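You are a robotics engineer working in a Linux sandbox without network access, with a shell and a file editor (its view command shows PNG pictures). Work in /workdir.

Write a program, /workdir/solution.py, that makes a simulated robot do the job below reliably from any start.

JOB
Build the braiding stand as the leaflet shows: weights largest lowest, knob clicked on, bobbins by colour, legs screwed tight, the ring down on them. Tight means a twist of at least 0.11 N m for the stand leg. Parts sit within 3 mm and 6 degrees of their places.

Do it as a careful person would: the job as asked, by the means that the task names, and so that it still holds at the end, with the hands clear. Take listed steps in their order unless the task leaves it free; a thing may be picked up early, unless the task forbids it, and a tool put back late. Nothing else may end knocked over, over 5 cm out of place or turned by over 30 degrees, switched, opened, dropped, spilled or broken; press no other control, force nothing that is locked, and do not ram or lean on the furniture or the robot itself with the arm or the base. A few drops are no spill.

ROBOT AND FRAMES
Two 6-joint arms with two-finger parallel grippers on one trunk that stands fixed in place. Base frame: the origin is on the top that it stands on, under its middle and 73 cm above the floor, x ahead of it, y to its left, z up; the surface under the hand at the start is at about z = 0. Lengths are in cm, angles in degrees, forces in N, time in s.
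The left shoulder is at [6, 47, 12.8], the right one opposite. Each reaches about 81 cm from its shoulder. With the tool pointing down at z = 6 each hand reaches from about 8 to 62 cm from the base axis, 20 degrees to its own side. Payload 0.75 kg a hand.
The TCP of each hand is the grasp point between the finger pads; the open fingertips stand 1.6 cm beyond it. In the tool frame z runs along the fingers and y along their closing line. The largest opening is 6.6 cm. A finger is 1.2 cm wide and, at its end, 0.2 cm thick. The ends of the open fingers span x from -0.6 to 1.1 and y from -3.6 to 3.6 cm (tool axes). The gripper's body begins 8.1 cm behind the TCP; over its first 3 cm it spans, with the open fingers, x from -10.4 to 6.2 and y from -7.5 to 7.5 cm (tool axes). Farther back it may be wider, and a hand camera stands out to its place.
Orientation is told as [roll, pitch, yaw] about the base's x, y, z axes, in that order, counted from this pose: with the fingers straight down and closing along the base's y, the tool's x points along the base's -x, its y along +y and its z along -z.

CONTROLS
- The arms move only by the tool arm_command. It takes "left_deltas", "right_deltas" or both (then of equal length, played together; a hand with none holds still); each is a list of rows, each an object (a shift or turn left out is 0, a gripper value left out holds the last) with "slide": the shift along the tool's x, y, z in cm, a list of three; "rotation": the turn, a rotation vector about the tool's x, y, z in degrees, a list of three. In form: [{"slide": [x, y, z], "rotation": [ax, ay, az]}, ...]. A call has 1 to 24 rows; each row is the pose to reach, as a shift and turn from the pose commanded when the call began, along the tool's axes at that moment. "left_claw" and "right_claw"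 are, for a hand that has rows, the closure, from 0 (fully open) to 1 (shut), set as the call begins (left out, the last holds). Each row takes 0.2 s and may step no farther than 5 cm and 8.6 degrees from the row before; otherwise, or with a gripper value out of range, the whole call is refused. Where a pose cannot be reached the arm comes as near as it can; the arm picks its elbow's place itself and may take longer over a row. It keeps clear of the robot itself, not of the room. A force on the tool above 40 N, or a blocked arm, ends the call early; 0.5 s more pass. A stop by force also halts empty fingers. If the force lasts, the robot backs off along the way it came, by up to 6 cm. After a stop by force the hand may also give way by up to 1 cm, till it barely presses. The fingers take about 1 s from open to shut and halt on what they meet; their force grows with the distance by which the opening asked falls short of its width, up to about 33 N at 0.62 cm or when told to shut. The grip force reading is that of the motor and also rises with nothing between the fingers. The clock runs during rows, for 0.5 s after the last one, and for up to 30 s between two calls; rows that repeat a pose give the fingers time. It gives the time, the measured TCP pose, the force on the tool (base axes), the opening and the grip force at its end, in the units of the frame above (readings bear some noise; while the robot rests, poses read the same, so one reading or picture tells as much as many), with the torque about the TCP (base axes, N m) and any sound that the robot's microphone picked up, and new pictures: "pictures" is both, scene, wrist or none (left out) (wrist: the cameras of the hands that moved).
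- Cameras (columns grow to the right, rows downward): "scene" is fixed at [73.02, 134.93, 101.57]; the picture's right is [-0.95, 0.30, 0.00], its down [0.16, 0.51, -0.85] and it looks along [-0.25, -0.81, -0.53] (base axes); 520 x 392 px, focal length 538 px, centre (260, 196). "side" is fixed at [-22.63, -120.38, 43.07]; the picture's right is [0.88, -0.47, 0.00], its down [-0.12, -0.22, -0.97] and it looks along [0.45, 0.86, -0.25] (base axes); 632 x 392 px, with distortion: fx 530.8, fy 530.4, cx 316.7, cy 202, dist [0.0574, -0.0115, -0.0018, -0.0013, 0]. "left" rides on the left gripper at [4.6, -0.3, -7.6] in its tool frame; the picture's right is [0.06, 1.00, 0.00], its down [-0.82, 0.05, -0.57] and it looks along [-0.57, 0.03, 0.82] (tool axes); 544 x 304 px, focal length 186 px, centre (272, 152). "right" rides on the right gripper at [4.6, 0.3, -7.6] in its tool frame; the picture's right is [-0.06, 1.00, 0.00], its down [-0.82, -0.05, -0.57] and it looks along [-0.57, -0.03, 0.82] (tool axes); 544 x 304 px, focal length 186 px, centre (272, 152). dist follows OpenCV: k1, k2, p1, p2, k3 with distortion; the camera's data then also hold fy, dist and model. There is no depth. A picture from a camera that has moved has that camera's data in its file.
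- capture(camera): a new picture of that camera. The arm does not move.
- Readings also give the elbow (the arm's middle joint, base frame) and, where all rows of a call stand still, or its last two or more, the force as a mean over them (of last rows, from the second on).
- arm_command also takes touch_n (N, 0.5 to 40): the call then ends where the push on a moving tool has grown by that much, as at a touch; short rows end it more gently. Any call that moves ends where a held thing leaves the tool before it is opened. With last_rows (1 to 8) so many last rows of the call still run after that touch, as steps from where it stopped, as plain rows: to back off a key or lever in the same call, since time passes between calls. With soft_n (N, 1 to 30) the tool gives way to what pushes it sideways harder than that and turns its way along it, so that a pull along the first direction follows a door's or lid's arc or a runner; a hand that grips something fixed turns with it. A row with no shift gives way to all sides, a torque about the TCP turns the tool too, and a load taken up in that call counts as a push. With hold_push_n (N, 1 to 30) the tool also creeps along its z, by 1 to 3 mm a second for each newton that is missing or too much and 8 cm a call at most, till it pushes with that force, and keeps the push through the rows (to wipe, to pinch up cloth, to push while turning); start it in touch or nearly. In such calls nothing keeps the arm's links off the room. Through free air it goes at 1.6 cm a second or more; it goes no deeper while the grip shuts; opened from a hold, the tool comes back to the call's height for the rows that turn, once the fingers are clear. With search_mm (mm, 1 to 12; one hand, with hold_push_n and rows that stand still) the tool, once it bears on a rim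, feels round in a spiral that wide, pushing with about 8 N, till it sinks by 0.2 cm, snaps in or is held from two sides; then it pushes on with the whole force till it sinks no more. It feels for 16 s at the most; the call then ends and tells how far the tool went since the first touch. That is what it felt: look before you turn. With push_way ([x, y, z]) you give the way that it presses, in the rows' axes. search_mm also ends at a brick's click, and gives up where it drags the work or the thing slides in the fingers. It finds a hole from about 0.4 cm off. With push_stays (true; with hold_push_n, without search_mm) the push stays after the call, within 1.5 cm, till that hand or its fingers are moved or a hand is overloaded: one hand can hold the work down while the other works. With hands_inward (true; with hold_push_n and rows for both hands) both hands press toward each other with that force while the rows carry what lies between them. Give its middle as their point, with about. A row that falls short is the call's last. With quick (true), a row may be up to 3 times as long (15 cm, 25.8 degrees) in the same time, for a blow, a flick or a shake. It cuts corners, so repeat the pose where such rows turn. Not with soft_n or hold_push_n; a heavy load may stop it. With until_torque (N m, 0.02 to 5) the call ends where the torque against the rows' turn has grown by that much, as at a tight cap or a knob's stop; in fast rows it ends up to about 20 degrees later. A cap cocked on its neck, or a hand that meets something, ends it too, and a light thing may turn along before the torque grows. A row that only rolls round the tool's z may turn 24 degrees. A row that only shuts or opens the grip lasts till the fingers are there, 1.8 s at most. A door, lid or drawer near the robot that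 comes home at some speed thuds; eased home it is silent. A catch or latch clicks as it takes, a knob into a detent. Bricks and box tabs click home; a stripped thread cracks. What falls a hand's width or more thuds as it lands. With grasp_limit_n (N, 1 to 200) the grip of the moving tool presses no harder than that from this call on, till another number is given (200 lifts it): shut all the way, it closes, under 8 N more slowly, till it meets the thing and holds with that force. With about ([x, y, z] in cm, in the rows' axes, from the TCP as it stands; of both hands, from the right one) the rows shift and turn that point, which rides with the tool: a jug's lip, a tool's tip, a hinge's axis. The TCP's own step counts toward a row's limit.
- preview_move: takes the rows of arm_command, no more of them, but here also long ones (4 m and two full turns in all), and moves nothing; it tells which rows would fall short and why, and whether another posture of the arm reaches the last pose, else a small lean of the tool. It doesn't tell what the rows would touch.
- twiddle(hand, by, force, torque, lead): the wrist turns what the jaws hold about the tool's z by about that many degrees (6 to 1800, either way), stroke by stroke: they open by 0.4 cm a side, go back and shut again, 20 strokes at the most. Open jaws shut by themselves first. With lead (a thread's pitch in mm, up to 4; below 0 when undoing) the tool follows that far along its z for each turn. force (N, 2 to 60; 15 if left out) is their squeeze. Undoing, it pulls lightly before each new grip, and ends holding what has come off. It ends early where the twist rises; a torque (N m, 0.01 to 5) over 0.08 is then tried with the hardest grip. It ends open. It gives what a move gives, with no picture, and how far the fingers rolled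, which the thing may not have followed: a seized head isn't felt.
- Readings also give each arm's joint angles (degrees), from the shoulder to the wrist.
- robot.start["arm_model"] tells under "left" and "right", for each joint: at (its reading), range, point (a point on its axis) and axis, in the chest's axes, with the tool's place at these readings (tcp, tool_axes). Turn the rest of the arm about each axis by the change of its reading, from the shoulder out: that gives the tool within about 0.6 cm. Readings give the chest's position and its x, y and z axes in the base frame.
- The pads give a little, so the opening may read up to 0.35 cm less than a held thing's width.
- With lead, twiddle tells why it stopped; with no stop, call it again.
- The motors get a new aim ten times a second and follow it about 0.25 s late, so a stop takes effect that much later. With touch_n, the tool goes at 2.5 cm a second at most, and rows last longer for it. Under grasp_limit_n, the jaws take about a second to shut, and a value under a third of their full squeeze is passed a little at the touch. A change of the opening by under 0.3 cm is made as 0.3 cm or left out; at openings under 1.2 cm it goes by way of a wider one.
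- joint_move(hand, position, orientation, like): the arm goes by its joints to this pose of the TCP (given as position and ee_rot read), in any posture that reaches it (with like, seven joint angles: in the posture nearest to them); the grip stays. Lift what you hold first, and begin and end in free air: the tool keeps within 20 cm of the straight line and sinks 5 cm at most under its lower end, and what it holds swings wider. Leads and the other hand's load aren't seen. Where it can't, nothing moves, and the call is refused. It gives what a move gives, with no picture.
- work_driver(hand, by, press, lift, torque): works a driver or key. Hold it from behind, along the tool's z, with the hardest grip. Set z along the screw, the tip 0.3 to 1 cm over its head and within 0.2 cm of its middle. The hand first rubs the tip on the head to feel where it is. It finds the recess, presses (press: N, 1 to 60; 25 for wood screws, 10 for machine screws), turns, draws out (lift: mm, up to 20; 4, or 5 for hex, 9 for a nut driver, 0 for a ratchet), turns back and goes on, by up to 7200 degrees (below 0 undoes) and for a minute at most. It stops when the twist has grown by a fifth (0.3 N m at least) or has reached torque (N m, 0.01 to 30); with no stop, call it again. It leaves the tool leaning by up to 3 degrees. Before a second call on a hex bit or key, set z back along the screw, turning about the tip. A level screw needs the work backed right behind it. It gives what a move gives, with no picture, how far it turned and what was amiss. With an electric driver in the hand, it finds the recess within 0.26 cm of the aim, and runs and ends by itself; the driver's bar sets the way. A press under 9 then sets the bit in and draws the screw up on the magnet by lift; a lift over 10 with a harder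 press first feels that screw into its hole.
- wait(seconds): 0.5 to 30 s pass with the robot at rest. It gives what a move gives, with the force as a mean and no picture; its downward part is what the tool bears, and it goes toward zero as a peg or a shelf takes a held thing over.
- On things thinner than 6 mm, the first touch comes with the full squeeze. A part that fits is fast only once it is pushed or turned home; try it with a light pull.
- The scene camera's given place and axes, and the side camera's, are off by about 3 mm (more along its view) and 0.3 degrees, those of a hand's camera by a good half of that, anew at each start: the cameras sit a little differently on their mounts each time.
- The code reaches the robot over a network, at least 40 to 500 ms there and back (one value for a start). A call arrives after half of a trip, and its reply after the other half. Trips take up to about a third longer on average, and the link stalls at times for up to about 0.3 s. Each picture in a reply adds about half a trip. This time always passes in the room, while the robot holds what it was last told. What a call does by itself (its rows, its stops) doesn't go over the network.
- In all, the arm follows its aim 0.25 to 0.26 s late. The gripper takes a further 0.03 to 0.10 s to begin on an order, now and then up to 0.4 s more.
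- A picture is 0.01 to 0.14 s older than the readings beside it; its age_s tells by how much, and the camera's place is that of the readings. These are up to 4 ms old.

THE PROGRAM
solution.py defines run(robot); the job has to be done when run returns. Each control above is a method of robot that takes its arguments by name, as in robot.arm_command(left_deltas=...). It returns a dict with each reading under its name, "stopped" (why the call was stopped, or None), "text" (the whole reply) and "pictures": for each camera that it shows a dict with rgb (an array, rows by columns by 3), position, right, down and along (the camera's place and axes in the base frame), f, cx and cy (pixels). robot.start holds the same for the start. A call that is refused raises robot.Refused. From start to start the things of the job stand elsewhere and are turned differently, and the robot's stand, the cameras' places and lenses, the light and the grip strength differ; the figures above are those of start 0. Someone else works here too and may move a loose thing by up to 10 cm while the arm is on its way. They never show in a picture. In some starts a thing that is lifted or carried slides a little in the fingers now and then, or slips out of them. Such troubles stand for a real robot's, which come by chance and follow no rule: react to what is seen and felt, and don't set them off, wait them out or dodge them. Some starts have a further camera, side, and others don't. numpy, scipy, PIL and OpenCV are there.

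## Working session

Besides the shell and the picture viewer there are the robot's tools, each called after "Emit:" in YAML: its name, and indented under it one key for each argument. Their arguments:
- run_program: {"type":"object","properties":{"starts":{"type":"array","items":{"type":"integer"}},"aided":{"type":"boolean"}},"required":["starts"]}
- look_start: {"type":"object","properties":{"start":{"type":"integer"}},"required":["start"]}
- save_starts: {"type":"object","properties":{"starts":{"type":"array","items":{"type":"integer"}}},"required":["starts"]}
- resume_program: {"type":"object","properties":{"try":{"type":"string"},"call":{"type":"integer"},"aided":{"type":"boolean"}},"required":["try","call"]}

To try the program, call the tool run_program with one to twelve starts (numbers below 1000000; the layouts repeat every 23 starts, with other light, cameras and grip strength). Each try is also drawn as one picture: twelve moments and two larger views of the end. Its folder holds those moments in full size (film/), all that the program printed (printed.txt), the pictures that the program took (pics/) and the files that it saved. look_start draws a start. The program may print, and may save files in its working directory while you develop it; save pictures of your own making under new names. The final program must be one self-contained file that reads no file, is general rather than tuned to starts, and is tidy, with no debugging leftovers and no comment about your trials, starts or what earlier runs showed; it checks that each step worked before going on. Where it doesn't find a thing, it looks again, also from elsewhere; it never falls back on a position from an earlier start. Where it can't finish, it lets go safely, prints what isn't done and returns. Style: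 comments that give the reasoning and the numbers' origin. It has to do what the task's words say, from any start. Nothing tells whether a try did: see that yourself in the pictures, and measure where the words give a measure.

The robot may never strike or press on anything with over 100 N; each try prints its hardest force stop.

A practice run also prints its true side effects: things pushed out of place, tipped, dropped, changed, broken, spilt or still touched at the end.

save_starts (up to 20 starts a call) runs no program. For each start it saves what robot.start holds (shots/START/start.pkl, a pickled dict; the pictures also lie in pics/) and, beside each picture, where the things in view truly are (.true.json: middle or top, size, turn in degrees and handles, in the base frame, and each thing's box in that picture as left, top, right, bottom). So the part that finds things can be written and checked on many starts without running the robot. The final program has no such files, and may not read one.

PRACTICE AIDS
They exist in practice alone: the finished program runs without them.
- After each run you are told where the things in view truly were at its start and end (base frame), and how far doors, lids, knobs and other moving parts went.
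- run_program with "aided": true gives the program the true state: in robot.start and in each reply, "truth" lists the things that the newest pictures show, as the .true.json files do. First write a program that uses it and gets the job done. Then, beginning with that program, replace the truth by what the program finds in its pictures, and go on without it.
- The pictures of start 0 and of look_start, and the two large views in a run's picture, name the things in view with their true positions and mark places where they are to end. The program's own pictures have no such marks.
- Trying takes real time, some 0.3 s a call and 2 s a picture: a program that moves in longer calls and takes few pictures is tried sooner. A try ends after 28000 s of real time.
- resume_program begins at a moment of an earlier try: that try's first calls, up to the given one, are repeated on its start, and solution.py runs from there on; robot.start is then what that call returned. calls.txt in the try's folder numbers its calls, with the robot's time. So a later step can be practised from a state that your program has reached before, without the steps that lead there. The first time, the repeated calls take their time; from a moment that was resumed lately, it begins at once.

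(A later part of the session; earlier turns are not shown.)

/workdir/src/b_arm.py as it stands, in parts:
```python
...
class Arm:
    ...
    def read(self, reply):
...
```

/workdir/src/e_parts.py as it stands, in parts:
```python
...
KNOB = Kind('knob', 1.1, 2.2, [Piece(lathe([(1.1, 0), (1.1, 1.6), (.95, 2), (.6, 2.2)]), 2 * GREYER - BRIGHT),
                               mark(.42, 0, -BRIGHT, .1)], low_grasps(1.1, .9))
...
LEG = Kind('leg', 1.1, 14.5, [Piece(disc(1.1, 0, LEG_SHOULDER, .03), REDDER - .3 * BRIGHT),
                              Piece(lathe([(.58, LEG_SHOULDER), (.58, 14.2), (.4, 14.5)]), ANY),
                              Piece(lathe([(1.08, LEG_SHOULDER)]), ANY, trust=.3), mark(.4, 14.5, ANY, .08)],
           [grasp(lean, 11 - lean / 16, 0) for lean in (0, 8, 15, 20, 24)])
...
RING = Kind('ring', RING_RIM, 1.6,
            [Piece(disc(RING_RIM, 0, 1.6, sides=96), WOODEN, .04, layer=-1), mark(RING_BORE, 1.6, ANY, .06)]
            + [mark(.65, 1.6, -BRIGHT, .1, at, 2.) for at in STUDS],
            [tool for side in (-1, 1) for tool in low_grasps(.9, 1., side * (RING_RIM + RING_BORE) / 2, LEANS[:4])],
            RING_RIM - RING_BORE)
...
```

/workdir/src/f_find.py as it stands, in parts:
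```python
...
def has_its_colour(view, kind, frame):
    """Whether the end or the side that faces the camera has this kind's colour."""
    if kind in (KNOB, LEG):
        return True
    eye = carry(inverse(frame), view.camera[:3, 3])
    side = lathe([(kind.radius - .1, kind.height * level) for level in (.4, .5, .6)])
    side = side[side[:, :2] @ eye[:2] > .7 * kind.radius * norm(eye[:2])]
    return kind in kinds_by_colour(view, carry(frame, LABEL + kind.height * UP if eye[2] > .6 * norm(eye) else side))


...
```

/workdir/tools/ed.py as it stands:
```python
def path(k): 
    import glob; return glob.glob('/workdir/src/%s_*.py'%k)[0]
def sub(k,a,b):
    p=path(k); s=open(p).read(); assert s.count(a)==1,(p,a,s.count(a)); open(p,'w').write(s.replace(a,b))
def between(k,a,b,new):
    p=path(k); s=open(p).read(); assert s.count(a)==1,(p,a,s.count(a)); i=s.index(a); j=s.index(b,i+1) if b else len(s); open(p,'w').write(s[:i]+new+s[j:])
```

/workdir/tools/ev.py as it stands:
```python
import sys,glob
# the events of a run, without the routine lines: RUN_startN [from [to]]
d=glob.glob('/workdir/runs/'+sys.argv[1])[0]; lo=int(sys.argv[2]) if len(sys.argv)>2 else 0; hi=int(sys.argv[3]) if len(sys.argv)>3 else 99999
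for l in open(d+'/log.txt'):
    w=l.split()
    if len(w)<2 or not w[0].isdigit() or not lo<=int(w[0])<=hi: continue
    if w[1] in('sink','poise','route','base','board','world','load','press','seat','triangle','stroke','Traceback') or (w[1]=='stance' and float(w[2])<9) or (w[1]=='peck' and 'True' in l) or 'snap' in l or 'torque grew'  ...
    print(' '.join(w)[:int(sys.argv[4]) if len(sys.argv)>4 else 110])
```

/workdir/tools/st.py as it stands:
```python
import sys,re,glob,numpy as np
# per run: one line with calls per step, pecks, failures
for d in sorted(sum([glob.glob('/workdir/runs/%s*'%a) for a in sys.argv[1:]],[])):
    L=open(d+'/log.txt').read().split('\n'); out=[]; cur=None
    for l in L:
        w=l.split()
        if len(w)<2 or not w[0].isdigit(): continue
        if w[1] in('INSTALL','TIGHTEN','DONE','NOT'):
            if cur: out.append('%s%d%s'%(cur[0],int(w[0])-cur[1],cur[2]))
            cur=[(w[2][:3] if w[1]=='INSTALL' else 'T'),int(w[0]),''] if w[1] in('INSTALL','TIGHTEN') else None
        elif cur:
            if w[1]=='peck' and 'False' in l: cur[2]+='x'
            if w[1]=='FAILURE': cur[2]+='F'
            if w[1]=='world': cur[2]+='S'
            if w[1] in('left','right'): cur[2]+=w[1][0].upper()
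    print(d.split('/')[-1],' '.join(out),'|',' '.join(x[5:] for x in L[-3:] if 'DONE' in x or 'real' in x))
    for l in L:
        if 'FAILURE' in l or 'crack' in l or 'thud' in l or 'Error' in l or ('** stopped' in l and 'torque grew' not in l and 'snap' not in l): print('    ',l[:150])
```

Emit:
run_program:
  starts: [69,70,71,72,73,74,75,76,77,78,79,80]

```text
start 69: the program ran to its end; ended at 1965 s after 984 calls; force stops 0; side effects: none; picture: runs/030_start69/film.png
truly, at the start (base frame, cm): braiding stand base middle [36.2, -2.0, 4.1], turned -83.0 degrees; largest counterweight middle [44.3, -38.5, 0.6], turned -36.0 degrees; large counterweight middle [53.6, -28.7, 0.6], turned -22.0 degrees; small counterweight middle [25.0, -34.1, 0.6], turned -127.0 degrees; smallest counterweight middle [31.5, -47.4, 0.6], turned 113.0 degrees; braiding bobbin middle [42.1, -19.8, 1.8], turned -119.0 degrees; braiding bobbin middle [23.2, -46.2, 1.8], turned -7.0 degrees; braiding bobbin middle [11.7, -11.2, 1.8], turned 109.0 degrees; braiding bobbin middle [35.5, -34.9, 1.8], turned -150.0 degrees; braiding bobbin middle [25.9, -40.5, 1.8], turned 104.0 degrees; braiding bobbin middle [13.2, -22.5, 1.8], turned -109.0 degrees; braiding bobbin middle [23.3, -25.1, 1.8], turned 32.0 degrees; braiding bobbin middle [34.1, -19.7, 1.8], turned -63.0 degrees; top ring middle [39.9, 26.7, 0.8], turned -68.0 degrees; weight knob middle [47.3, -27.9, 1.1], turned -88.0 degrees; stand leg middle [19.1, 31.9, 8.7], turned -105.0 degrees
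truly, at the end (base frame, cm): braiding stand base middle [36.0, -1.9, 4.1], turned -83.0 degrees; largest counterweight middle [36.1, -1.9, 2.8], turned 46.0 degrees; large counterweight middle [36.0, -1.9, 4.0], turned 73.0 degrees; small counterweight middle [36.0, -1.8, 5.2], turned -147.0 degrees; smallest counterweight middle [36.0, -1.9, 6.4], turned 179.0 degrees; braiding bobbin middle [45.5, -3.8, 4.0], turned -91.0 degrees; braiding bobbin middle [26.5, 0.0, 4.0], turned 89.0 degrees; braiding bobbin middle [44.7, 2.4, 4.0], turned 150.0 degrees; braiding bobbin middle [27.3, -6.2, 4.0], turned -127.0 degrees; braiding bobbin middle [38.0, 7.6, 4.0], turned 102.0 degrees; braiding bobbin middle [34.1, -11.4, 4.0], turned -163.0 degrees; braiding bobbin middle [40.2, -10.6, 4.0], turned 30.0 degrees; braiding bobbin middle [31.8, 6.8, 4.0], turned -47.0 degrees; top ring middle [39.9, 26.7, 0.8], turned -68.0 degrees; weight knob middle [36.0, -1.9, 8.2], turned -35.0 degrees; stand leg middle [39.5, 2.6, 9.5], turned -62.0 degrees
Not done: the ring was not found within reach
Not mounted: ring

start 70: the program ran to its end; ended at 1699 s after 948 calls; force stops 0; side effects: none; picture: runs/030_start70/film.png
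truly, at the start (base frame, cm): braiding stand base middle [32.8, -0.6, 4.1], turned -93.0 degrees; largest counterweight middle [44.3, -42.6, 0.6], turned -160.0 degrees; large counterweight middle [13.1, -27.7, 0.6], turned 27.0 degrees; small counterweight middle [38.5, -19.0, 0.6], turned 79.0 degrees; smallest counterweight middle [47.3, -31.1, 0.6], turned 140.0 degrees; braiding bobbin middle [41.9, -26.9, 1.8], turned -81.0 degrees; braiding bobbin middle [25.3, -43.6, 1.8], turned 114.0 degrees; braiding bobbin middle [25.7, -18.6, 1.8], turned -17.0 degrees; braiding bobbin middle [34.3, -31.7, 1.8], turned -115.0 degrees; braiding bobbin middle [32.3, -38.0, 1.8], turned 38.0 degrees; braiding bobbin middle [16.1, -21.1, 1.8], turned -99.0 degrees; braiding bobbin middle [27.2, -26.5, 1.8], turned -75.0 degrees; braiding bobbin middle [31.8, -20.1, 1.8], turned 72.0 degrees; top ring middle [37.0, 28.4, 0.8], turned -105.0 degrees; weight knob middle [59.1, -32.8, 1.1], turned 48.0 degrees; stand leg middle [20.6, 35.6, 8.7], turned -100.0 degrees
truly, at the end (base frame, cm): braiding stand base middle [32.7, -0.7, 4.1], turned -92.0 degrees; largest counterweight middle [32.7, -0.7, 2.8], turned -83.0 degrees; large counterweight middle [32.7, -0.7, 4.0], turned 26.0 degrees; small counterweight middle [32.7, -0.8, 5.2], turned 106.0 degrees; smallest counterweight middle [32.7, -0.7, 6.4], turned -145.0 degrees; braiding bobbin middle [41.7, -4.2, 4.0], turned -54.0 degrees; braiding bobbin middle [23.7, 2.7, 4.0], turned 125.0 degrees; braiding bobbin middle [23.4, -3.4, 4.0], turned 50.0 degrees; braiding bobbin middle [42.0, 1.9, 4.0], turned -115.0 degrees; braiding bobbin middle [36.2, 8.4, 4.0], turned 80.0 degrees; braiding bobbin middle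 [29.2, -9.8, 4.0], turned -145.0 degrees; braiding bobbin middle [30.1, 8.6, 4.0], turned -40.0 degrees; braiding bobbin middle [35.4, -10.1, 4.0], turned 80.0 degrees; top ring middle [37.0, 28.4, 0.8], turned -105.0 degrees; weight knob middle [32.7, -0.7, 8.2], turned -47.0 degrees; stand leg middle [36.6, -4.9, 9.5], turned -114.0 degrees
Not done: the ring was not found within reach
Not mounted: ring

start 71: the program ran to its end; ended at 1742 s after 986 calls; force stops 0; side effects: none; picture: runs/030_start71/film.png
truly, at the start (base frame, cm): braiding stand base middle [35.1, -2.4, 4.1], turned 92.0 degrees; largest counterweight middle [5.1, -30.7, 0.6], turned -91.0 degrees; large counterweight middle [51.9, -34.9, 0.6], turned 3.0 degrees; small counterweight middle [15.4, -25.4, 0.6], turned 128.0 degrees; smallest counterweight middle [12.2, -13.6, 0.6], turned -14.0 degrees; braiding bobbin middle [30.5, -25.5, 1.8], turned -58.0 degrees; braiding bobbin middle [25.4, -43.0, 1.8], turned 108.0 degrees; braiding bobbin middle [18.7, -17.0, 1.8], turned -61.0 degrees; braiding bobbin middle [42.1, -33.0, 1.8], turned -110.0 degrees; braiding bobbin middle [36.7, -41.9, 1.8], turned -129.0 degrees; braiding bobbin middle [36.5, -31.7, 1.8], turned 5.0 degrees; braiding bobbin middle [24.3, -35.0, 1.8], turned -55.0 degrees; braiding bobbin middle [31.2, -18.8, 1.8], turned -81.0 degrees; top ring middle [39.7, 24.7, 0.8], turned -92.0 degrees; weight knob middle [43.4, -27.7, 1.1], turned -95.0 degrees; stand leg middle [23.4, 30.7, 8.7], turned -115.0 degrees
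truly, at the end (base frame, cm): braiding stand base middle [34.7, -2.7, 4.1], turned 92.0 degrees; largest counterweight middle [34.6, -2.6, 2.8], turned -88.0 degrees; large counterweight middle [34.6, -2.7, 4.0], turned 26.0 degrees; small counterweight middle [34.7, -2.7, 5.2], turned 132.0 degrees; smallest counterweight middle [34.7, -2.6, 6.4], turned -12.0 degrees; braiding bobbin middle [43.9, -5.5, 4.0], turned -52.0 degrees; braiding bobbin middle [25.3, 0.2, 4.0], turned 129.0 degrees; braiding bobbin middle [43.8, 0.7, 4.0], turned -66.0 degrees; braiding bobbin middle [25.5, -6.0, 4.0], turned -36.0 degrees; braiding bobbin middle [37.5, 6.7, 4.0], turned -81.0 degrees; braiding bobbin middle [31.8, -11.9, 4.0], turned -5.0 degrees; braiding bobbin middle [31.3, 6.5, 4.0], turned -14.0 degrees; braiding bobbin middle [38.0, -11.7, 4.0], turned -112.0 degrees; top ring middle [39.7, 24.7, 0.8], turned -92.0 degrees; weight knob middle [34.7, -2.7, 8.2], turned -108.0 degrees; stand leg middle [38.8, -6.5, 9.5], turned -125.0 degrees
Not done: the ring was not found within reach
Not mounted: ring

start 72: the program ran to its end; ended at 1829 s after 1009 calls; force stops 0; side effects: none; picture: runs/030_start72/film.png
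truly, at the start (base frame, cm): braiding stand base middle [30.7, -0.1, 4.1], turned -92.0 degrees; largest counterweight middle [53.1, -26.5, 0.6], turned 79.0 degrees; large counterweight middle [40.8, -18.6, 0.6], turned -25.0 degrees; small counterweight middle [24.0, -47.4, 0.6], turned -61.0 degrees; smallest counterweight middle [54.5, -44.7, 0.6], turned -135.0 degrees; braiding bobbin middle [28.6, -24.5, 1.8], turned 42.0 degrees; braiding bobbin middle [11.2, -28.7, 1.8], turned 137.0 degrees; braiding bobbin middle [12.3, -17.8, 1.8], turned 100.0 degrees; braiding bobbin middle [29.7, -33.2, 1.8], turned -112.0 degrees; braiding bobbin middle [36.7, -44.1, 1.8], turned -70.0 degrees; braiding bobbin middle [20.9, -17.0, 1.8], turned 34.0 degrees; braiding bobbin middle [19.8, -24.1, 1.8], turned 137.0 degrees; braiding bobbin middle [31.1, -16.6, 1.8], turned 35.0 degrees; top ring middle [40.8, 25.9, 0.8], turned -70.0 degrees; weight knob middle [34.9, -30.2, 1.1], turned -19.0 degrees; stand leg middle [24.1, 34.9, 8.7], turned -109.0 degrees
truly, at the end (base frame, cm): braiding stand base middle [30.3, -0.6, 4.1], turned -91.0 degrees; largest counterweight middle [30.2, -0.6, 2.8], turned 76.0 degrees; large counterweight middle [30.2, -0.6, 4.0], turned 2.0 degrees; small counterweight middle [30.2, -0.6, 5.2], turned -3.0 degrees; smallest counterweight middle [30.2, -0.6, 6.4], turned -76.0 degrees; braiding bobbin middle [39.3, -3.9, 4.0], turned 53.0 degrees; braiding bobbin middle [21.1, 2.7, 4.0], turned 123.0 degrees; braiding bobbin middle [39.6, 2.3, 4.0], turned 69.0 degrees; braiding bobbin middle [21.0, -3.5, 4.0], turned -71.0 degrees; braiding bobbin middle [27.0, -9.7, 4.0], turned -39.0 degrees; braiding bobbin middle [33.6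, 8.5, 4.0], turned 92.0 degrees; braiding bobbin middle [33.1, -9.8, 4.0], turned 126.0 degrees; braiding bobbin middle [27.4, 8.6, 4.0], turned 51.0 degrees; top ring middle [40.8, 25.9, 0.8], turned -70.0 degrees; weight knob middle [30.3, -0.6, 8.2], turned 9.0 degrees; stand leg middle [34.2, -4.7, 9.5], turned -153.0 degrees
Not done: the ring was not found within reach
Not mounted: ring

start 73: the program ran to its end; ended at 2182 s after 997 calls; force stops 0; side effects: none; picture: runs/030_start73/film.png
truly, at the start (base frame, cm): braiding stand base middle [32.5, 4.8, 4.1], turned -92.0 degrees; largest counterweight middle [49.0, -22.3, 0.6], turned -76.0 degrees; large counterweight middle [37.7, -22.1, 0.6], turned -8.0 degrees; small counterweight middle [33.9, -28.8, 0.6], turned -128.0 degrees; smallest counterweight middle [20.5, -27.6, 0.6], turned -175.0 degrees; braiding bobbin middle [34.0, -15.8, 1.8], turned -63.0 degrees; braiding bobbin middle [12.2, -26.2, 1.8], turned 0.0 degrees; braiding bobbin middle [16.5, -10.4, 1.8], turned -153.0 degrees; braiding bobbin middle [29.0, -21.4, 1.8], turned -89.0 degrees; braiding bobbin middle [38.8, -38.2, 1.8], turned 120.0 degrees; braiding bobbin middle [13.9, -19.2, 1.8], turned -71.0 degrees; braiding bobbin middle [29.3, -39.7, 1.8], turned -56.0 degrees; braiding bobbin middle [22.7, -16.8, 1.8], turned -81.0 degrees; top ring middle [31.7, 28.5, 0.8], turned -89.0 degrees; weight knob middle [56.1, -20.9, 1.1], turned -65.0 degrees; stand leg middle [11.3, 28.2, 8.7], turned -79.0 degrees
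truly, at the end (base frame, cm): braiding stand base middle [32.4, 4.6, 4.1], turned -92.0 degrees; largest counterweight middle [32.4, 4.6, 2.8], turned -78.0 degrees; large counterweight middle [32.4, 4.7, 4.0], turned -9.0 degrees; small counterweight middle [32.4, 4.7, 5.2], turned -103.0 degrees; smallest counterweight middle [32.4, 4.6, 6.4], turned 166.0 degrees; braiding bobbin middle [23.3, 8.0, 4.0], turned -24.0 degrees; braiding bobbin middle [41.5, 1.3, 4.0], turned -10.0 degrees; braiding bobbin middle [41.7, 7.5, 4.0], turned -113.0 degrees; braiding bobbin middle [23.1, 1.8, 4.0], turned -86.0 degrees; braiding bobbin middle [35.7, 13.7, 4.0], turned 96.0 degrees; braiding bobbin middle [29.1, -4.4, 4.0], turned -125.0 degrees; braiding bobbin middle [35.3, -4.6, 4.0], turned -9.0 degrees; braiding bobbin middle [29.6, 13.9, 4.0], turned -85.0 degrees; top ring middle [31.7, 28.5, 0.8], turned -89.0 degrees; weight knob middle [32.4, 4.6, 8.2], turned -142.0 degrees; stand leg middle [28.5, 8.7, 9.5], turned -51.0 degrees
Not done: the ring was not found within reach
Not mounted: ring

start 74: the program ran to its end; ended at 2070 s after 1133 calls; force stops 0; side effects: none; picture: runs/030_start74/film.png
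truly, at the start (base frame, cm): braiding stand base middle [20.4, 8.6, 4.1], turned -3.0 degrees; largest counterweight middle [8.8, -16.9, 0.6], turned -161.0 degrees; large counterweight middle [40.7, 6.6, 0.6], turned -98.0 degrees; small counterweight middle [11.1, -30.9, 0.6], turned -91.0 degrees; smallest counterweight middle [62.9, -17.0, 0.6], turned 141.0 degrees; braiding bobbin middle [39.4, -7.4, 1.8], turned -91.0 degrees; braiding bobbin middle [34.2, -25.9, 1.8], turned 74.0 degrees; braiding bobbin middle [26.1, -11.6, 1.8], turned -111.0 degrees; braiding bobbin middle [46.7, -17.1, 1.8], turned -78.0 degrees; braiding bobbin middle [41.5, -25.0, 1.8], turned 179.0 degrees; braiding bobbin middle [19.3, -9.9, 1.8], turned -149.0 degrees; braiding bobbin middle [32.0, -15.3, 1.8], turned 160.0 degrees; braiding bobbin middle [33.1, -7.6, 1.8], turned -98.0 degrees; top ring middle [36.0, 32.9, 0.8], turned -82.0 degrees; weight knob middle [41.9, -16.8, 1.1], turned -86.0 degrees; stand leg middle [21.2, 41.8, 8.7], turned -94.0 degrees
truly, at the end (base frame, cm): braiding stand base middle [20.2, 8.1, 4.1], turned -1.0 degrees; largest counterweight middle [20.3, 8.1, 2.8], turned -163.0 degrees; large counterweight middle [20.2, 8.1, 4.0], turned -125.0 degrees; small counterweight middle [20.2, 8.1, 5.2], turned 58.0 degrees; smallest counterweight middle [20.2, 8.1, 6.4], turned -92.0 degrees; braiding bobbin middle [23.5, 17.2, 4.0], turned 172.0 degrees; braiding bobbin middle [16.9, -1.0, 4.0], turned 73.0 degrees; braiding bobbin middle [17.3, 17.4, 4.0], turned -68.0 degrees; braiding bobbin middle [23.1, -1.2, 4.0], turned -38.0 degrees; braiding bobbin middle [29.4, 4.8, 4.0], turned -128.0 degrees; braiding bobbin middle [11.1,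 11.4, 4.0], turned -143.0 degrees; braiding bobbin middle [11.0, 5.2, 4.0], turned -144.0 degrees; braiding bobbin middle [29.4, 11.0, 4.0], turned -96.0 degrees; top ring middle [36.0, 32.9, 0.8], turned -82.0 degrees; weight knob middle [20.2, 8.1, 8.2], turned -6.0 degrees; stand leg middle [16.3, 12.2, 9.5], turned -169.0 degrees
Not done: the ring was not found within reach
Not mounted: ring

start 75: the program ran to its end; ended at 1814 s after 985 calls; force stops 0; side effects: none; picture: runs/030_start75/film.png
truly, at the start (base frame, cm): braiding stand base middle [34.0, -1.0, 4.1], turned -90.0 degrees; largest counterweight middle [40.3, -45.5, 0.6], turned 36.0 degrees; large counterweight middle [39.6, -20.9, 0.6], turned -101.0 degrees; small counterweight middle [8.1, -7.7, 0.6], turned -25.0 degrees; smallest counterweight middle [40.1, -28.5, 0.6], turned 21.0 degrees; braiding bobbin middle [28.4, -26.4, 1.8], turned 11.0 degrees; braiding bobbin middle [15.0, -31.9, 1.8], turned 100.0 degrees; braiding bobbin middle [15.7, -8.5, 1.8], turned 86.0 degrees; braiding bobbin middle [38.7, -38.3, 1.8], turned 98.0 degrees; braiding bobbin middle [24.7, -42.5, 1.8], turned 60.0 degrees; braiding bobbin middle [19.7, -17.6, 1.8], turned 4.0 degrees; braiding bobbin middle [22.3, -30.0, 1.8], turned 67.0 degrees; braiding bobbin middle [26.4, -17.6, 1.8], turned 149.0 degrees; top ring middle [40.5, 24.4, 0.8], turned -75.0 degrees; weight knob middle [52.3, -33.6, 1.1], turned 116.0 degrees; stand leg middle [20.7, 37.6, 8.7], turned -74.0 degrees
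truly, at the end (base frame, cm): braiding stand base middle [33.7, -1.0, 4.1], turned -89.0 degrees; largest counterweight middle [33.7, -1.0, 2.8], turned 50.0 degrees; large counterweight middle [33.7, -1.0, 4.0], turned -68.0 degrees; small counterweight middle [33.7, -1.0, 5.2], turned -22.0 degrees; smallest counterweight middle [33.7, -0.9, 6.4], turned 50.0 degrees; braiding bobbin middle [42.9, -4.0, 4.0], turned 39.0 degrees; braiding bobbin middle [24.5, 2.0, 4.0], turned 99.0 degrees; braiding bobbin middle [42.9, 2.3, 4.0], turned 113.0 degrees; braiding bobbin middle [24.5, -4.2, 4.0], turned 157.0 degrees; braiding bobbin middle [30.7, -10.2, 4.0], turned 52.0 degrees; braiding bobbin middle [36.7, 8.3, 4.0], turned 67.0 degrees; braiding bobbin middle [30.5, 8.2, 4.0], turned 83.0 degrees; braiding bobbin middle [36.9, -10.1, 4.0], turned 160.0 degrees; top ring middle [40.5, 24.4, 0.8], turned -75.0 degrees; weight knob middle [33.7, -1.0, 8.2], turned 164.0 degrees; stand leg middle [37.7, 3.1, 9.5], turned -84.0 degrees
Not done: the ring was not found within reach
Not mounted: ring

start 76: the program ran to its end; ended at 1740 s after 987 calls; force stops 0; side effects: none; picture: runs/030_start76/film.png
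truly, at the start (base frame, cm): braiding stand base middle [27.4, -1.3, 4.1], turned -94.0 degrees; largest counterweight middle [40.1, -42.1, 0.6], turned 117.0 degrees; large counterweight middle [17.5, -19.1, 0.6], turned 176.0 degrees; small counterweight middle [44.3, -19.3, 0.6], turned 150.0 degrees; smallest counterweight middle [56.3, -27.2, 0.6], turned -14.0 degrees; braiding bobbin middle [43.0, -26.4, 1.8], turned -74.0 degrees; braiding bobbin middle [26.6, -33.9, 1.8], turned -12.0 degrees; braiding bobbin middle [25.8, -18.7, 1.8], turned 94.0 degrees; braiding bobbin middle [35.1, -25.0, 1.8], turned -83.0 degrees; braiding bobbin middle [42.2, -32.5, 1.8], turned -64.0 degrees; braiding bobbin middle [11.2, -24.9, 1.8], turned 20.0 degrees; braiding bobbin middle [17.8, -30.4, 1.8], turned 29.0 degrees; braiding bobbin middle [33.7, -18.1, 1.8], turned -87.0 degrees; top ring middle [40.2, 26.5, 0.8], turned -89.0 degrees; weight knob middle [50.9, -35.9, 1.1], turned -98.0 degrees; stand leg middle [23.6, 32.6, 8.7], turned -119.0 degrees
truly, at the end (base frame, cm): braiding stand base middle [27.3, -1.9, 4.1], turned -95.0 degrees; largest counterweight middle [27.2, -1.9, 2.8], turned -174.0 degrees; large counterweight middle [27.2, -1.9, 4.0], turned -158.0 degrees; small counterweight middle [27.2, -1.9, 5.2], turned 175.0 degrees; smallest counterweight middle [27.2, -1.9, 6.4], turned -50.0 degrees; braiding bobbin middle [18.4, 2.0, 4.0], turned -50.0 degrees; braiding bobbin middle [36.1, -5.8, 4.0], turned 16.0 degrees; braiding bobbin middle [36.6, 0.3, 4.0], turned 86.0 degrees; braiding bobbin middle [17.8, -4.1, 4.0], turned -88.0 degrees; braiding bobbin middle [23.3, -10.8, 4.0], turned -68.0 degrees; braiding bobbin middle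 [31.1, 6.9, 4.0], turned 28.0 degrees; braiding bobbin middle [25.0, 7.5, 4.0], turned 48.0 degrees; braiding bobbin middle [29.5, -11.3, 4.0], turned -103.0 degrees; top ring middle [40.2, 26.5, 0.8], turned -89.0 degrees; weight knob middle [27.3, -1.9, 8.2], turned -42.0 degrees; stand leg middle [23.6, 2.4, 9.5], turned -173.0 degrees
Not done: the ring was not found within reach
Not mounted: ring

start 77: the program ran to its end; ended at 2133 s after 1055 calls; force stops 0; side effects: none; picture: runs/030_start77/film.png
truly, at the start (base frame, cm): braiding stand base middle [25.3, -1.6, 4.1], turned -6.0 degrees; largest counterweight middle [49.5, -26.5, 0.6], turned -89.0 degrees; large counterweight middle [18.9, -33.8, 0.6], turned -27.0 degrees; small counterweight middle [39.5, -30.5, 0.6], turned -82.0 degrees; smallest counterweight middle [40.9, -16.6, 0.6], turned -179.0 degrees; braiding bobbin middle [31.5, -24.7, 1.8], turned -97.0 degrees; braiding bobbin middle [28.0, -37.9, 1.8], turned 49.0 degrees; braiding bobbin middle [25.7, -18.5, 1.8], turned -84.0 degrees; braiding bobbin middle [41.8, -23.7, 1.8], turned -8.0 degrees; braiding bobbin middle [42.9, -43.3, 1.8], turned 28.0 degrees; braiding bobbin middle [15.2, -19.8, 1.8], turned 79.0 degrees; braiding bobbin middle [29.5, -30.7, 1.8], turned -98.0 degrees; braiding bobbin middle [34.4, -18.7, 1.8], turned -98.0 degrees; top ring middle [41.8, 22.9, 0.8], turned -175.0 degrees; weight knob middle [56.9, -29.8, 1.1], turned 84.0 degrees; stand leg middle [27.4, 32.4, 8.7], turned -125.0 degrees
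truly, at the end (base frame, cm): braiding stand base middle [25.1, -2.3, 4.1], turned -4.0 degrees; largest counterweight middle [25.0, -2.3, 2.8], turned -3.0 degrees; large counterweight middle [25.0, -2.4, 4.0], turned 28.0 degrees; small counterweight middle [25.1, -2.3, 5.2], turned -58.0 degrees; smallest counterweight middle [25.0, -2.4, 6.4], turned -124.0 degrees; braiding bobbin middle [21.4, -11.3, 4.0], turned -116.0 degrees; braiding bobbin middle [28.7, 6.6, 4.0], turned 90.0 degrees; braiding bobbin middle [22.6, 7.0, 4.0], turned -78.0 degrees; braiding bobbin middle [27.6, -11.7, 4.0], turned 34.0 degrees; braiding bobbin middle [34.0, -6.0, 4.0], turned 72.0 degrees; braiding bobbin middle [16.1, 1.3, 4.0], turned 90.0 degrees; braiding bobbin middle [34.4, 0.2, 4.0], turned -74.0 degrees; braiding bobbin middle [15.7, -4.9, 4.0], turned -87.0 degrees; top ring middle [41.8, 22.9, 0.8], turned -175.0 degrees; weight knob middle [25.1, -2.3, 8.2], turned -145.0 degrees; stand leg middle [28.8, -6.6, 9.5], turned -114.0 degrees
Not done: the ring was not found within reach
Not mounted: ring

start 78: the program ran to its end; ended at 1819 s after 948 calls; force stops 0; side effects: none; picture: runs/030_start78/film.png
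truly, at the start (base frame, cm): braiding stand base middle [29.0, 4.0, 4.1], turned -90.0 degrees; largest counterweight middle [49.4, -27.3, 0.6], turned -169.0 degrees; large counterweight middle [42.2, -15.1, 0.6], turned -98.0 degrees; small counterweight middle [34.7, -28.3, 0.6], turned -112.0 degrees; smallest counterweight middle [32.0, -36.9, 0.6], turned -114.0 degrees; braiding bobbin middle [24.1, -19.4, 1.8], turned 66.0 degrees; braiding bobbin middle [10.2, -35.0, 1.8], turned -27.0 degrees; braiding bobbin middle [15.2, -11.3, 1.8], turned 55.0 degrees; braiding bobbin middle [26.1, -28.6, 1.8], turned -77.0 degrees; braiding bobbin middle [12.4, -26.3, 1.8], turned -150.0 degrees; braiding bobbin middle [8.1, -9.2, 1.8], turned 106.0 degrees; braiding bobbin middle [9.0, -18.2, 1.8], turned -74.0 degrees; braiding bobbin middle [34.5, -13.6, 1.8], turned 36.0 degrees; top ring middle [36.4, 31.7, 0.8], turned -76.0 degrees; weight knob middle [25.6, -13.1, 1.1], turned 171.0 degrees; stand leg middle [16.3, 37.1, 8.7], turned -103.0 degrees
truly, at the end (base frame, cm): braiding stand base middle [28.9, 3.5, 4.1], turned -90.0 degrees; largest counterweight middle [28.9, 3.5, 2.8], turned -108.0 degrees; large counterweight middle [28.9, 3.5, 4.0], turned -38.0 degrees; small counterweight middle [28.9, 3.5, 5.2], turned -81.0 degrees; smallest counterweight middle [28.9, 3.5, 6.4], turned -71.0 degrees; braiding bobbin middle [38.1, 0.4, 4.0], turned 66.0 degrees; braiding bobbin middle [19.8, 6.6, 4.0], turned 177.0 degrees; braiding bobbin middle [38.1, 6.7, 4.0], turned 87.0 degrees; braiding bobbin middle [19.7, 0.3, 4.0], turned -37.0 degrees; braiding bobbin middle [25.9, -5.7, 4.0], turned 165.0 degrees; braiding bobbin middle [32.0,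 12.7, 4.0], turned 151.0 degrees; braiding bobbin middle [32.0, -5.7, 4.0], turned -97.0 degrees; braiding bobbin middle [25.8, 12.7, 4.0], turned 65.0 degrees; top ring middle [36.4, 31.7, 0.8], turned -76.0 degrees; weight knob middle [28.9, 3.5, 8.2], turned 171.0 degrees; stand leg middle [24.9, 7.5, 9.5], turned -146.0 degrees
Not done: the ring was not found within reach
Not mounted: ring

start 79: the program ran to its end; ended at 1846 s after 1064 calls; force stops 0; side effects: none; picture: runs/030_start79/film.png
truly, at the start (base frame, cm): braiding stand base middle [35.7, 10.2, 4.1], turned -92.0 degrees; largest counterweight middle [41.5, -20.0, 0.6], turned -153.0 degrees; large counterweight middle [15.4, 6.2, 0.6], turned 108.0 degrees; small counterweight middle [9.9, -17.8, 0.6], turned -87.0 degrees; smallest counterweight middle [41.5, -12.2, 0.6], turned 47.0 degrees; braiding bobbin middle [33.1, -19.0, 1.8], turned 52.0 degrees; braiding bobbin middle [18.5, -32.8, 1.8], turned -23.0 degrees; braiding bobbin middle [14.6, -9.2, 1.8], turned 119.0 degrees; braiding bobbin middle [38.8, -29.7, 1.8], turned 89.0 degrees; braiding bobbin middle [46.1, -38.7, 1.8], turned -125.0 degrees; braiding bobbin middle [25.7, -20.0, 1.8], turned -75.0 degrees; braiding bobbin middle [18.5, -22.8, 1.8], turned 178.0 degrees; braiding bobbin middle [23.6, -7.7, 1.8], turned 13.0 degrees; top ring middle [37.4, 35.0, 0.8], turned -76.0 degrees; weight knob middle [49.4, -16.6, 1.1], turned -125.0 degrees; stand leg middle [9.4, 32.4, 8.7], turned -69.0 degrees
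truly, at the end (base frame, cm): braiding stand base middle [35.8, 10.2, 4.1], turned -93.0 degrees; largest counterweight middle [35.8, 10.2, 2.8], turned -97.0 degrees; large counterweight middle [35.7, 10.2, 4.0], turned 105.0 degrees; small counterweight middle [35.8, 10.2, 5.2], turned -45.0 degrees; smallest counterweight middle [35.7, 10.2, 6.4], turned 88.0 degrees; braiding bobbin middle [44.8, 6.6, 4.0], turned 110.0 degrees; braiding bobbin middle [26.8, 13.7, 4.0], turned -100.0 degrees; braiding bobbin middle [45.1, 12.9, 4.0], turned 170.0 degrees; braiding bobbin middle [26.4, 7.5, 4.0], turned 131.0 degrees; braiding bobbin middle [32.2, 1.1, 4.0], turned -24.0 degrees; braiding bobbin middle [39.3, 19.3, 4.0], turned -34.0 degrees; braiding bobbin middle [38.4, 0.9, 4.0], turned -170.0 degrees; braiding bobbin middle [33.1, 19.5, 4.0], turned 39.0 degrees; top ring middle [37.4, 35.0, 0.8], turned -76.0 degrees; weight knob middle [35.8, 10.2, 8.2], turned -83.0 degrees; stand leg middle [32.0, 14.4, 9.5], turned -56.0 degrees
Not done: the ring was not found within reach
Not mounted: ring

start 80: the program ran to its end; ended at 2138 s after 975 calls; force stops 0; side effects: none; picture: runs/030_start80/film.png
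truly, at the start (base frame, cm): braiding stand base middle [33.2, -0.1, 4.1], turned -3.0 degrees; largest counterweight middle [40.2, -45.9, 0.6], turned 83.0 degrees; large counterweight middle [38.6, -30.3, 0.6], turned 19.0 degrees; small counterweight middle [20.2, -17.7, 0.6], turned -89.0 degrees; smallest counterweight middle [42.8, -20.1, 0.6], turned -76.0 degrees; braiding bobbin middle [27.1, -29.3, 1.8], turned -100.0 degrees; braiding bobbin middle [20.1, -42.1, 1.8], turned -52.0 degrees; braiding bobbin middle [26.0, -19.1, 1.8], turned -142.0 degrees; braiding bobbin middle [32.5, -32.5, 1.8], turned -87.0 degrees; braiding bobbin middle [26.8, -35.7, 1.8], turned -154.0 degrees; braiding bobbin middle [8.3, -22.9, 1.8], turned -45.0 degrees; braiding bobbin middle [21.3, -25.4, 1.8], turned 87.0 degrees; braiding bobbin middle [32.6, -20.6, 1.8], turned -55.0 degrees; top ring middle [41.0, 24.0, 0.8], turned -70.0 degrees; weight knob middle [50.7, -30.3, 1.1], turned -151.0 degrees; stand leg middle [21.0, 36.0, 8.7], turned -74.0 degrees
truly, at the end (base frame, cm): braiding stand base middle [32.7, -0.2, 4.1], turned -4.0 degrees; largest counterweight middle [32.6, -0.2, 2.8], turned 169.0 degrees; large counterweight middle [32.6, -0.2, 4.0], turned 58.0 degrees; small counterweight middle [32.6, -0.2, 5.2], turned -32.0 degrees; smallest counterweight middle [32.7, -0.1, 6.4], turned -64.0 degrees; braiding bobbin middle [36.4, 8.7, 4.0], turned -106.0 degrees; braiding bobbin middle [28.9, -9.1, 4.0], turned 3.0 degrees; braiding bobbin middle [30.2, 9.2, 4.0], turned -100.0 degrees; braiding bobbin middle [35.1, -9.5, 4.0], turned -31.0 degrees; braiding bobbin middle [41.6, -4.0, 4.0], turned -129.0 degrees; braiding bobbin middle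 [23.8, 3.6, 4.0], turned -78.0 degrees; braiding bobbin middle [23.3, -2.6, 4.0], turned 93.0 degrees; braiding bobbin middle [42.1, 2.3, 4.0], turned -49.0 degrees; top ring middle [41.0, 24.0, 0.8], turned -70.0 degrees; weight knob middle [32.7, -0.2, 8.2], turned -125.0 degrees; stand leg middle [36.4, -4.4, 9.5], turned -108.0 degrees
Not done: the ring was not found within reach
Not mounted: ring
```

```bash
cd /workdir; python3 tools/st.py 030 | cut -c1-230; n=$(grep 'INSTALL ring' runs/030_start70/log.txt | awk '{print $1}'); python3 tools/ev.py 030_start70 $n 2000 150 | head -20
```

```text
030_start69 lar28R lar34RR sma31R sma29R kno29R yel35L yel30R red31R red28R gre30R gre28R blu30R blu28R leg32L T46 leg44Lx T63 leg32L T46 leg26L T45 rin194LSLSLSS | DONE real 1350 cpu 151
030_start70 lar28R lar30R sma30R sma28R kno33R yel27R yel26R red29R red29R gre29R gre24R blu28R blu30R leg31L T50 leg34L T46 leg33L T45 leg32L T44 rin197LSLSLSS | DONE real 1212 cpu 161
030_start71 lar29R lar81RFSRFSR sma29R sma26R kno29R yel31R yel28R red30R red29R gre29R gre27R blu24R blu28R leg26L T45 leg33L T48 leg33L T47 leg28L T45 rin196LSLSLSS | DONE real 1210 cpu 156
      105 ** stopped: stopped in row 8 (right hand): the held thing left the tool; the commanded pose is now the measured one heard: None
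      105 FAILURE the right arm was stopped: stopped in row 8 (right hand): the held thing left the tool; the commanded pose is now the measured one
      132 ** stopped: stopped in row 10 (right hand): the held thing left the tool; the commanded pose is now the measured one heard: None
      132 FAILURE the right arm was stopped: stopped in row 10 (right hand): the held thing left the tool; the commanded pose is now the measured one
030_start72 lar29R lar31R sma32R sma31R kno30R yel59Rxxxx yel26R red26R red29R gre32R gre44RFx blu29R blu29R leg39Lx T46 leg31L T46 leg42Lx T44 leg29L T43 rin197LSLSLSS | DONE real 1358 cpu 164
      405 FAILURE the base is not where it was
030_start73 lar28R lar31R sma26R sma29R kno38R yel31L yel42SR red31R red29R gre32L gre33RF blu55RL blu29R leg31L T47 leg30L T47 leg37L T46 leg29L T44 rin187LSLSLSS | DONE real 1427 cpu 169
      396 FAILURE the base is not where it was
030_start74 lar27R lar28L sma34R sma156SRSSR kno31R yel33L yel33R red52Lxxx red34R gre32L gre35R blu35L blu29R leg39Lx T46 leg31L T50 leg32L T46 leg33L T44 rin186LSLSLSS | DONE real 1442 cpu 211
030_start75 lar25R lar28R sma41RSR sma29R kno36R yel30L yel32R red29R red35R gre27R gre29R blu33L blu27R leg35L T49 leg30L T47 leg41Lx T48 leg28L T43 rin198LSLSLSS | DONE real 1298 cpu 161
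030_start76 lar28R lar30R sma31R sma29R kno30R yel31R yel30R red28R red28R gre31R gre39RF blu30R blu29R leg29L T51 leg37L T47 leg40Lx T46 leg29L T51 rin198LSLSLSS | DONE real 1301 cpu 171
      377 FAILURE the base is not where it was
030_start77 lar31R lar27R sma27R sma28R kno33R yel30R yel30R red33RR red27R gre32R gre29R blu29R blu27R leg28L T46 leg32L T46 leg32L T49 leg131LxxxxxxxxxxxxF T45 rin198LSLSLSS | DONE real 1482 cpu 172
      790 FAILURE the leg does not go onto its peg
030_start78 lar28R lar33R sma26R sma25R kno31R yel35L yel28R red33R red32R gre33R gre29R blu32L blu25R leg30L T48 leg29L T50 leg29L T45 leg31L T44 rin187LSLSLSS | DONE real 1362 cpu 188
030_start79 lar30R lar29L sma29L sma31R kno36R yel35L yel27R red35R red33R gre33L gre70RFFL blu57RL blu39Rx leg41Lx T46 leg30L T43 leg35L T46 leg41Lx T46 rin187LSLSLSS | DONE real 1355 cpu 177
      400 FAILURE the base is not where it was
      407 FAILURE the base is not where it was
030_start80 lar25R lar32R sma26R sma28R kno44Rx yel30R yel30R red34R red31RR gre26R gre28R blu34R blu28R leg29L T46 leg30L T46 leg31L T59 leg31L T46 rin196LSLSLSS | DONE real 1406 cpu 158
750 INSTALL ring [ 0. 0. 15.2]
750 move 0.2 relay 0.2 [36.65 28.52 0.46] 0
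750 left lean 0 [-25.28 8.84 121.06 3.21 48.78 -22.39] [-60.71 29.1 59.08 3.21 90.39 -70.14]
757 close ring 0.80 297 [36.6 28.69 0.23] 0
778 move 0.2 relay 0.2 [36.68 28.69 0.25] 0
778 left lean 0 [-24.33 11.07 118.29 3.2 49.32 -6.31] [-59.28 30.4 56.92 3.2 91.26 -53.6 ]
782 close ring 0.85 318 [36.63 28.7 0.19] 0
816 move 0.2 relay 0.2 [36.68 28.68 0.15] 0
816 left lean 0 [-24.35 11.16 118.39 3.2 49.12 -6.43] [-59.3 30.43 56.84 3.2 91.29 -53.62]
820 close ring 0.89 314 [36.65 28.7 0.19] 0
947 NOT DONE Not done: the ring was not found within reach
947 NOT DONE Not mounted: ring
948 DONE
948 real 1212 cpu 161
```

```bash
cd /workdir && python3 - <<'EOF'
exec(open('tools/ed.py').read())
sub('f',"""    if kind in (KNOB, LEG):
        return True
    eye""","""    if kind in (KNOB, LEG, RING):
        return True
    eye""")
EOF
awk '$1>=670 && $1<=815' runs/030_start77/log.txt | grep -v 'sink\|poise\|route\|stance' | cut -c1-130
```

```text
 673 ** stopped: stopped in row 5 (left hand): the torque grew by the amount asked; the commanded pose is now the measured one hea
 673   stroke True [-62.03  33.01  63.52  -0.43  83.78  68.96] [-0.    0.11 11.35] 2.07
 677    twist [0.24 0.28 0.27 0.19] 2.9 
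 680 INSTALL leg [-4.   4.   2.2]
 680  move 0.0 relay 0.0 [25.  28.   1.4] 0
 680   left lean 0 [-44.48 -12.8  124.21  -0.07  69.36   1.83] [-70.38  24.5   74.07  -0.07  82.15  11.61]
 684   close leg 0.89 110 [24.32 28.07  1.33] 0
 691  grip 2.07 [-0.26  0.    0.03 -0.   -1.35 -0.  ]
 694   load 0.86 129 [-0.18 -0.06  0.    0.62 -0.76 -0.  ] 2.07
 694   base 0.97 125 [ 0.04 -0.01 -0.02  0.   -0.02  0.05]
 696   load 0.85 128 [-0.08 -0.01 -0.01  0.02 -0.35  0.  ] 2.07
 696   base 0.97 125 [-0.   -0.01 -0.   -0.    0.   -0.01]
 700  peck [-0. -0.] False [ 0.03 -0.01  0.04]
 702   load 0.84 128 [ 0.04  0.    0.04 -0.01  0.39 -0.  ] 2.07
 702   base 0.97 124 [-0.02  0.   -0.    0.    0.02 -0.03]
 706  peck [-0.04 -0.  ] False [-0.01 -0.08  0.01]
 708   load 0.82 127 [ 0.13  0.02 -0.05 -0.08  0.55 -0.  ] 2.07
 708   base 0.97 127 [ 0.03  0.01  0.   -0.    0.    0.  ]
 715  peck [-0.04  0.08] False [-0.01 -0.05  0.06]
 717   load 0.83 130 [-0.11 -0.01 -0.01 -0.   -0.38 -0.  ] 2.07
 717   base 0.97 125 [-0.01  0.01  0.   -0.   -0.01  0.  ]
 722  peck [-0.04  0.12] False [-0.07 -0.01  0.08]
 724   load 0.84 139 [ 0.53  0.06  0.03 -0.23  2.51 -0.  ] 2.07
 724   base 0.97 127 [-0.   -0.01 -0.    0.    0.   -0.01]
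 732  peck [0.04 0.12] False [0.1  0.15 0.01]
 734   load 0.83 137 [-0.13 -0.01 -0.04  0.   -0.68  0.  ] 2.07
 734   base 0.97 123 [ 0.03  0.    0.   -0.    0.    0.  ]
 741  peck [-0.12  0.12] False [-0.06  0.06  0.08]
 743   load 0.83 138 [-0.01  0.01  0.   -0.05  0.08 -0.  ] 2.07
 743   base 0.97 131 [-0.01 -0.02  0.01  0.   -0.02 -0.01]
 750  peck [ 0.16 -0.08] False [ 0.3  -0.23  0.07]
 752   load 0.84 142 [ 0.3   0.01 -0.01 -0.05  1.41 -0.  ] 2.07
 752   base 0.97 126 [-0.01  0.    0.   -0.   -0.01  0.  ]
 760  peck [ 0.16 -0.04] False [ 0.18 -0.09  0.05]
 762   load 0.80 138 [-0.12 -0.03  0.01  0.13 -0.34  0.  ] 2.07
 762   base 0.97 118 [ 0.02  0.    0.01 -0.01  0.   -0.02]
 768  peck [-0.2   0.04] False [-0.11 -0.09  0.06]
 770   load 0.79 138 [ 0.33  0.07 -0.01 -0.27  1.51  0.  ] 2.07
 770   base 0.97 128 [ 0.01 -0.01 -0.02 -0.    0.02 -0.01]
 775  peck [-0.12  0.16] False [-0.09  0.18  0.08]
 777   load 0.81 141 [ 0.   -0.01  0.    0.01  0.06  0.  ] 2.07
 777   base 0.97 122 [-0.01  0.01  0.02  0.   -0.02  0.01]
 782  peck [-0.   -0.24] False [ 0.05 -0.2   0.03]
 784   load 0.81 143 [ 0.06  0.02  0.01 -0.07  0.43 -0.  ] 2.07
 784   base 0.97 112 [-0.01  0.01  0.02 -0.   -0.01 -0.  ]
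 788  peck [-0.24  0.04] False [-0.17 -0.08  0.03]
 790   load 0.81 144 [ 0.02  0.01 -0.02 -0.07  0.    0.  ] 2.07
 790   base 0.97 116 [ 0.01 -0.   -0.01  0.    0.03 -0.02]
 790 FAILURE the leg does not go onto its peg
 793 board [25.5 -2.  84. ] 0.52
 793   base 0.94 101 [ 0.04  0.    0.01  0.    0.04 -0.03]
 795   load 0.83 146 [ 0.02  0.01  0.01 -0.07  0.14  0.  ] 2.07
 795   base 0.97 115 [-0.04  0.01 -0.01 -0.    0.    0.03]
 797   load 0.84 149 [-0.03 -0.03  0.    0.11 -0.1  -0.  ] 2.07
 797   base 0.97 119 [-0.01  0.    0.    0.   -0.02  0.02]
 803  peck [-0. -0.] True [-0.02  0.16 -0.81]
 808   load 0.86 147 [-0.37  0.13 -0.01 -0.76 -2.36  0.  ] 2.07
 808   base 0.97 132 [-0.01  0.06  0.02 -0.    0.01  0.01]
 808  seat [-0.01  0.03  0.07] 
 811 TIGHTEN right [  74.27   34.79   60.12   -3.59   83.68 -146.61]
```

```bash
cd /workdir && for a in "72 398 406" "73 388 397" "76 370 378" "79 392 420"; do set -- $a; echo == $1; awk -v a=$2 -v b=$3 '$1>=a && $1<=b' runs/030_start$1/log.txt | grep ' base\|FAIL\|INST' | cut -c1-130; done; python3 - <<'EOF'
import cv2,numpy as np,glob
fs=[glob.glob('runs/030_start%s/s%04d*'%a)[0] for a in((72,405),(73,396),(76,377),(79,400))]
ims=[cv2.resize(cv2.imread(f),None,fx=.7,fy=.7,interpolation=cv2.INTER_AREA) for f in fs]
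cv2.imwrite('view/a.png',np.vstack([np.hstack(ims[i:i+2]) for i in range(0,len(ims),2)]))
EOF
```

```text
== 72
 403   base 0.37 75 [ 0.1   0.08 -0.07  0.02  0.01  0.06]
 405   base 0.35 73 [ 0.09  0.08 -0.08  0.03  0.02  0.07]
 405 FAILURE the base is not where it was
== 73
 394   base 0.37 68 [ 0.01  0.09  0.01  0.02  0.03 -0.02]
 396   base 0.31 58 [ 0.02  0.09  0.03  0.01  0.03 -0.01]
 396 FAILURE the base is not where it was
== 76
 375   base 0.34 65 [ 0.04  0.03 -0.04 -0.01 -0.02  0.05]
 377   base 0.33 65 [ 0.05 -0.01 -0.04 -0.01 -0.01  0.03]
 377 FAILURE the base is not where it was
== 79
 398   base 0.38 72 [-0.02 -0.04  0.01 -0.03 -0.1   0.06]
 400   base 0.35 69 [ 0.04 -0.05  0.02 -0.03 -0.01 -0.06]
 400 FAILURE the base is not where it was
 403   base 0.93 141 [ 0.03  0.01  0.1   0.03  0.34 -0.24]
 405   base 0.58 104 [ 0.16 -0.03  0.05 -0.01  0.06 -0.16]
 407   base 0.52 98 [ 0.06 -0.04  0.02  0.01  0.12 -0.14]
 407 FAILURE the base is not where it was
 410   base 0.93 140 [-0.11 -0.01 -0.   -0.01 -0.07  0.06]
 412   base 0.88 99 [ 0.06  0.04  0.04  0.08 -0.3   0.33]
 414   base 0.70 69 [-0.03 -0.01 -0.01  0.03 -0.01  0.04]
```

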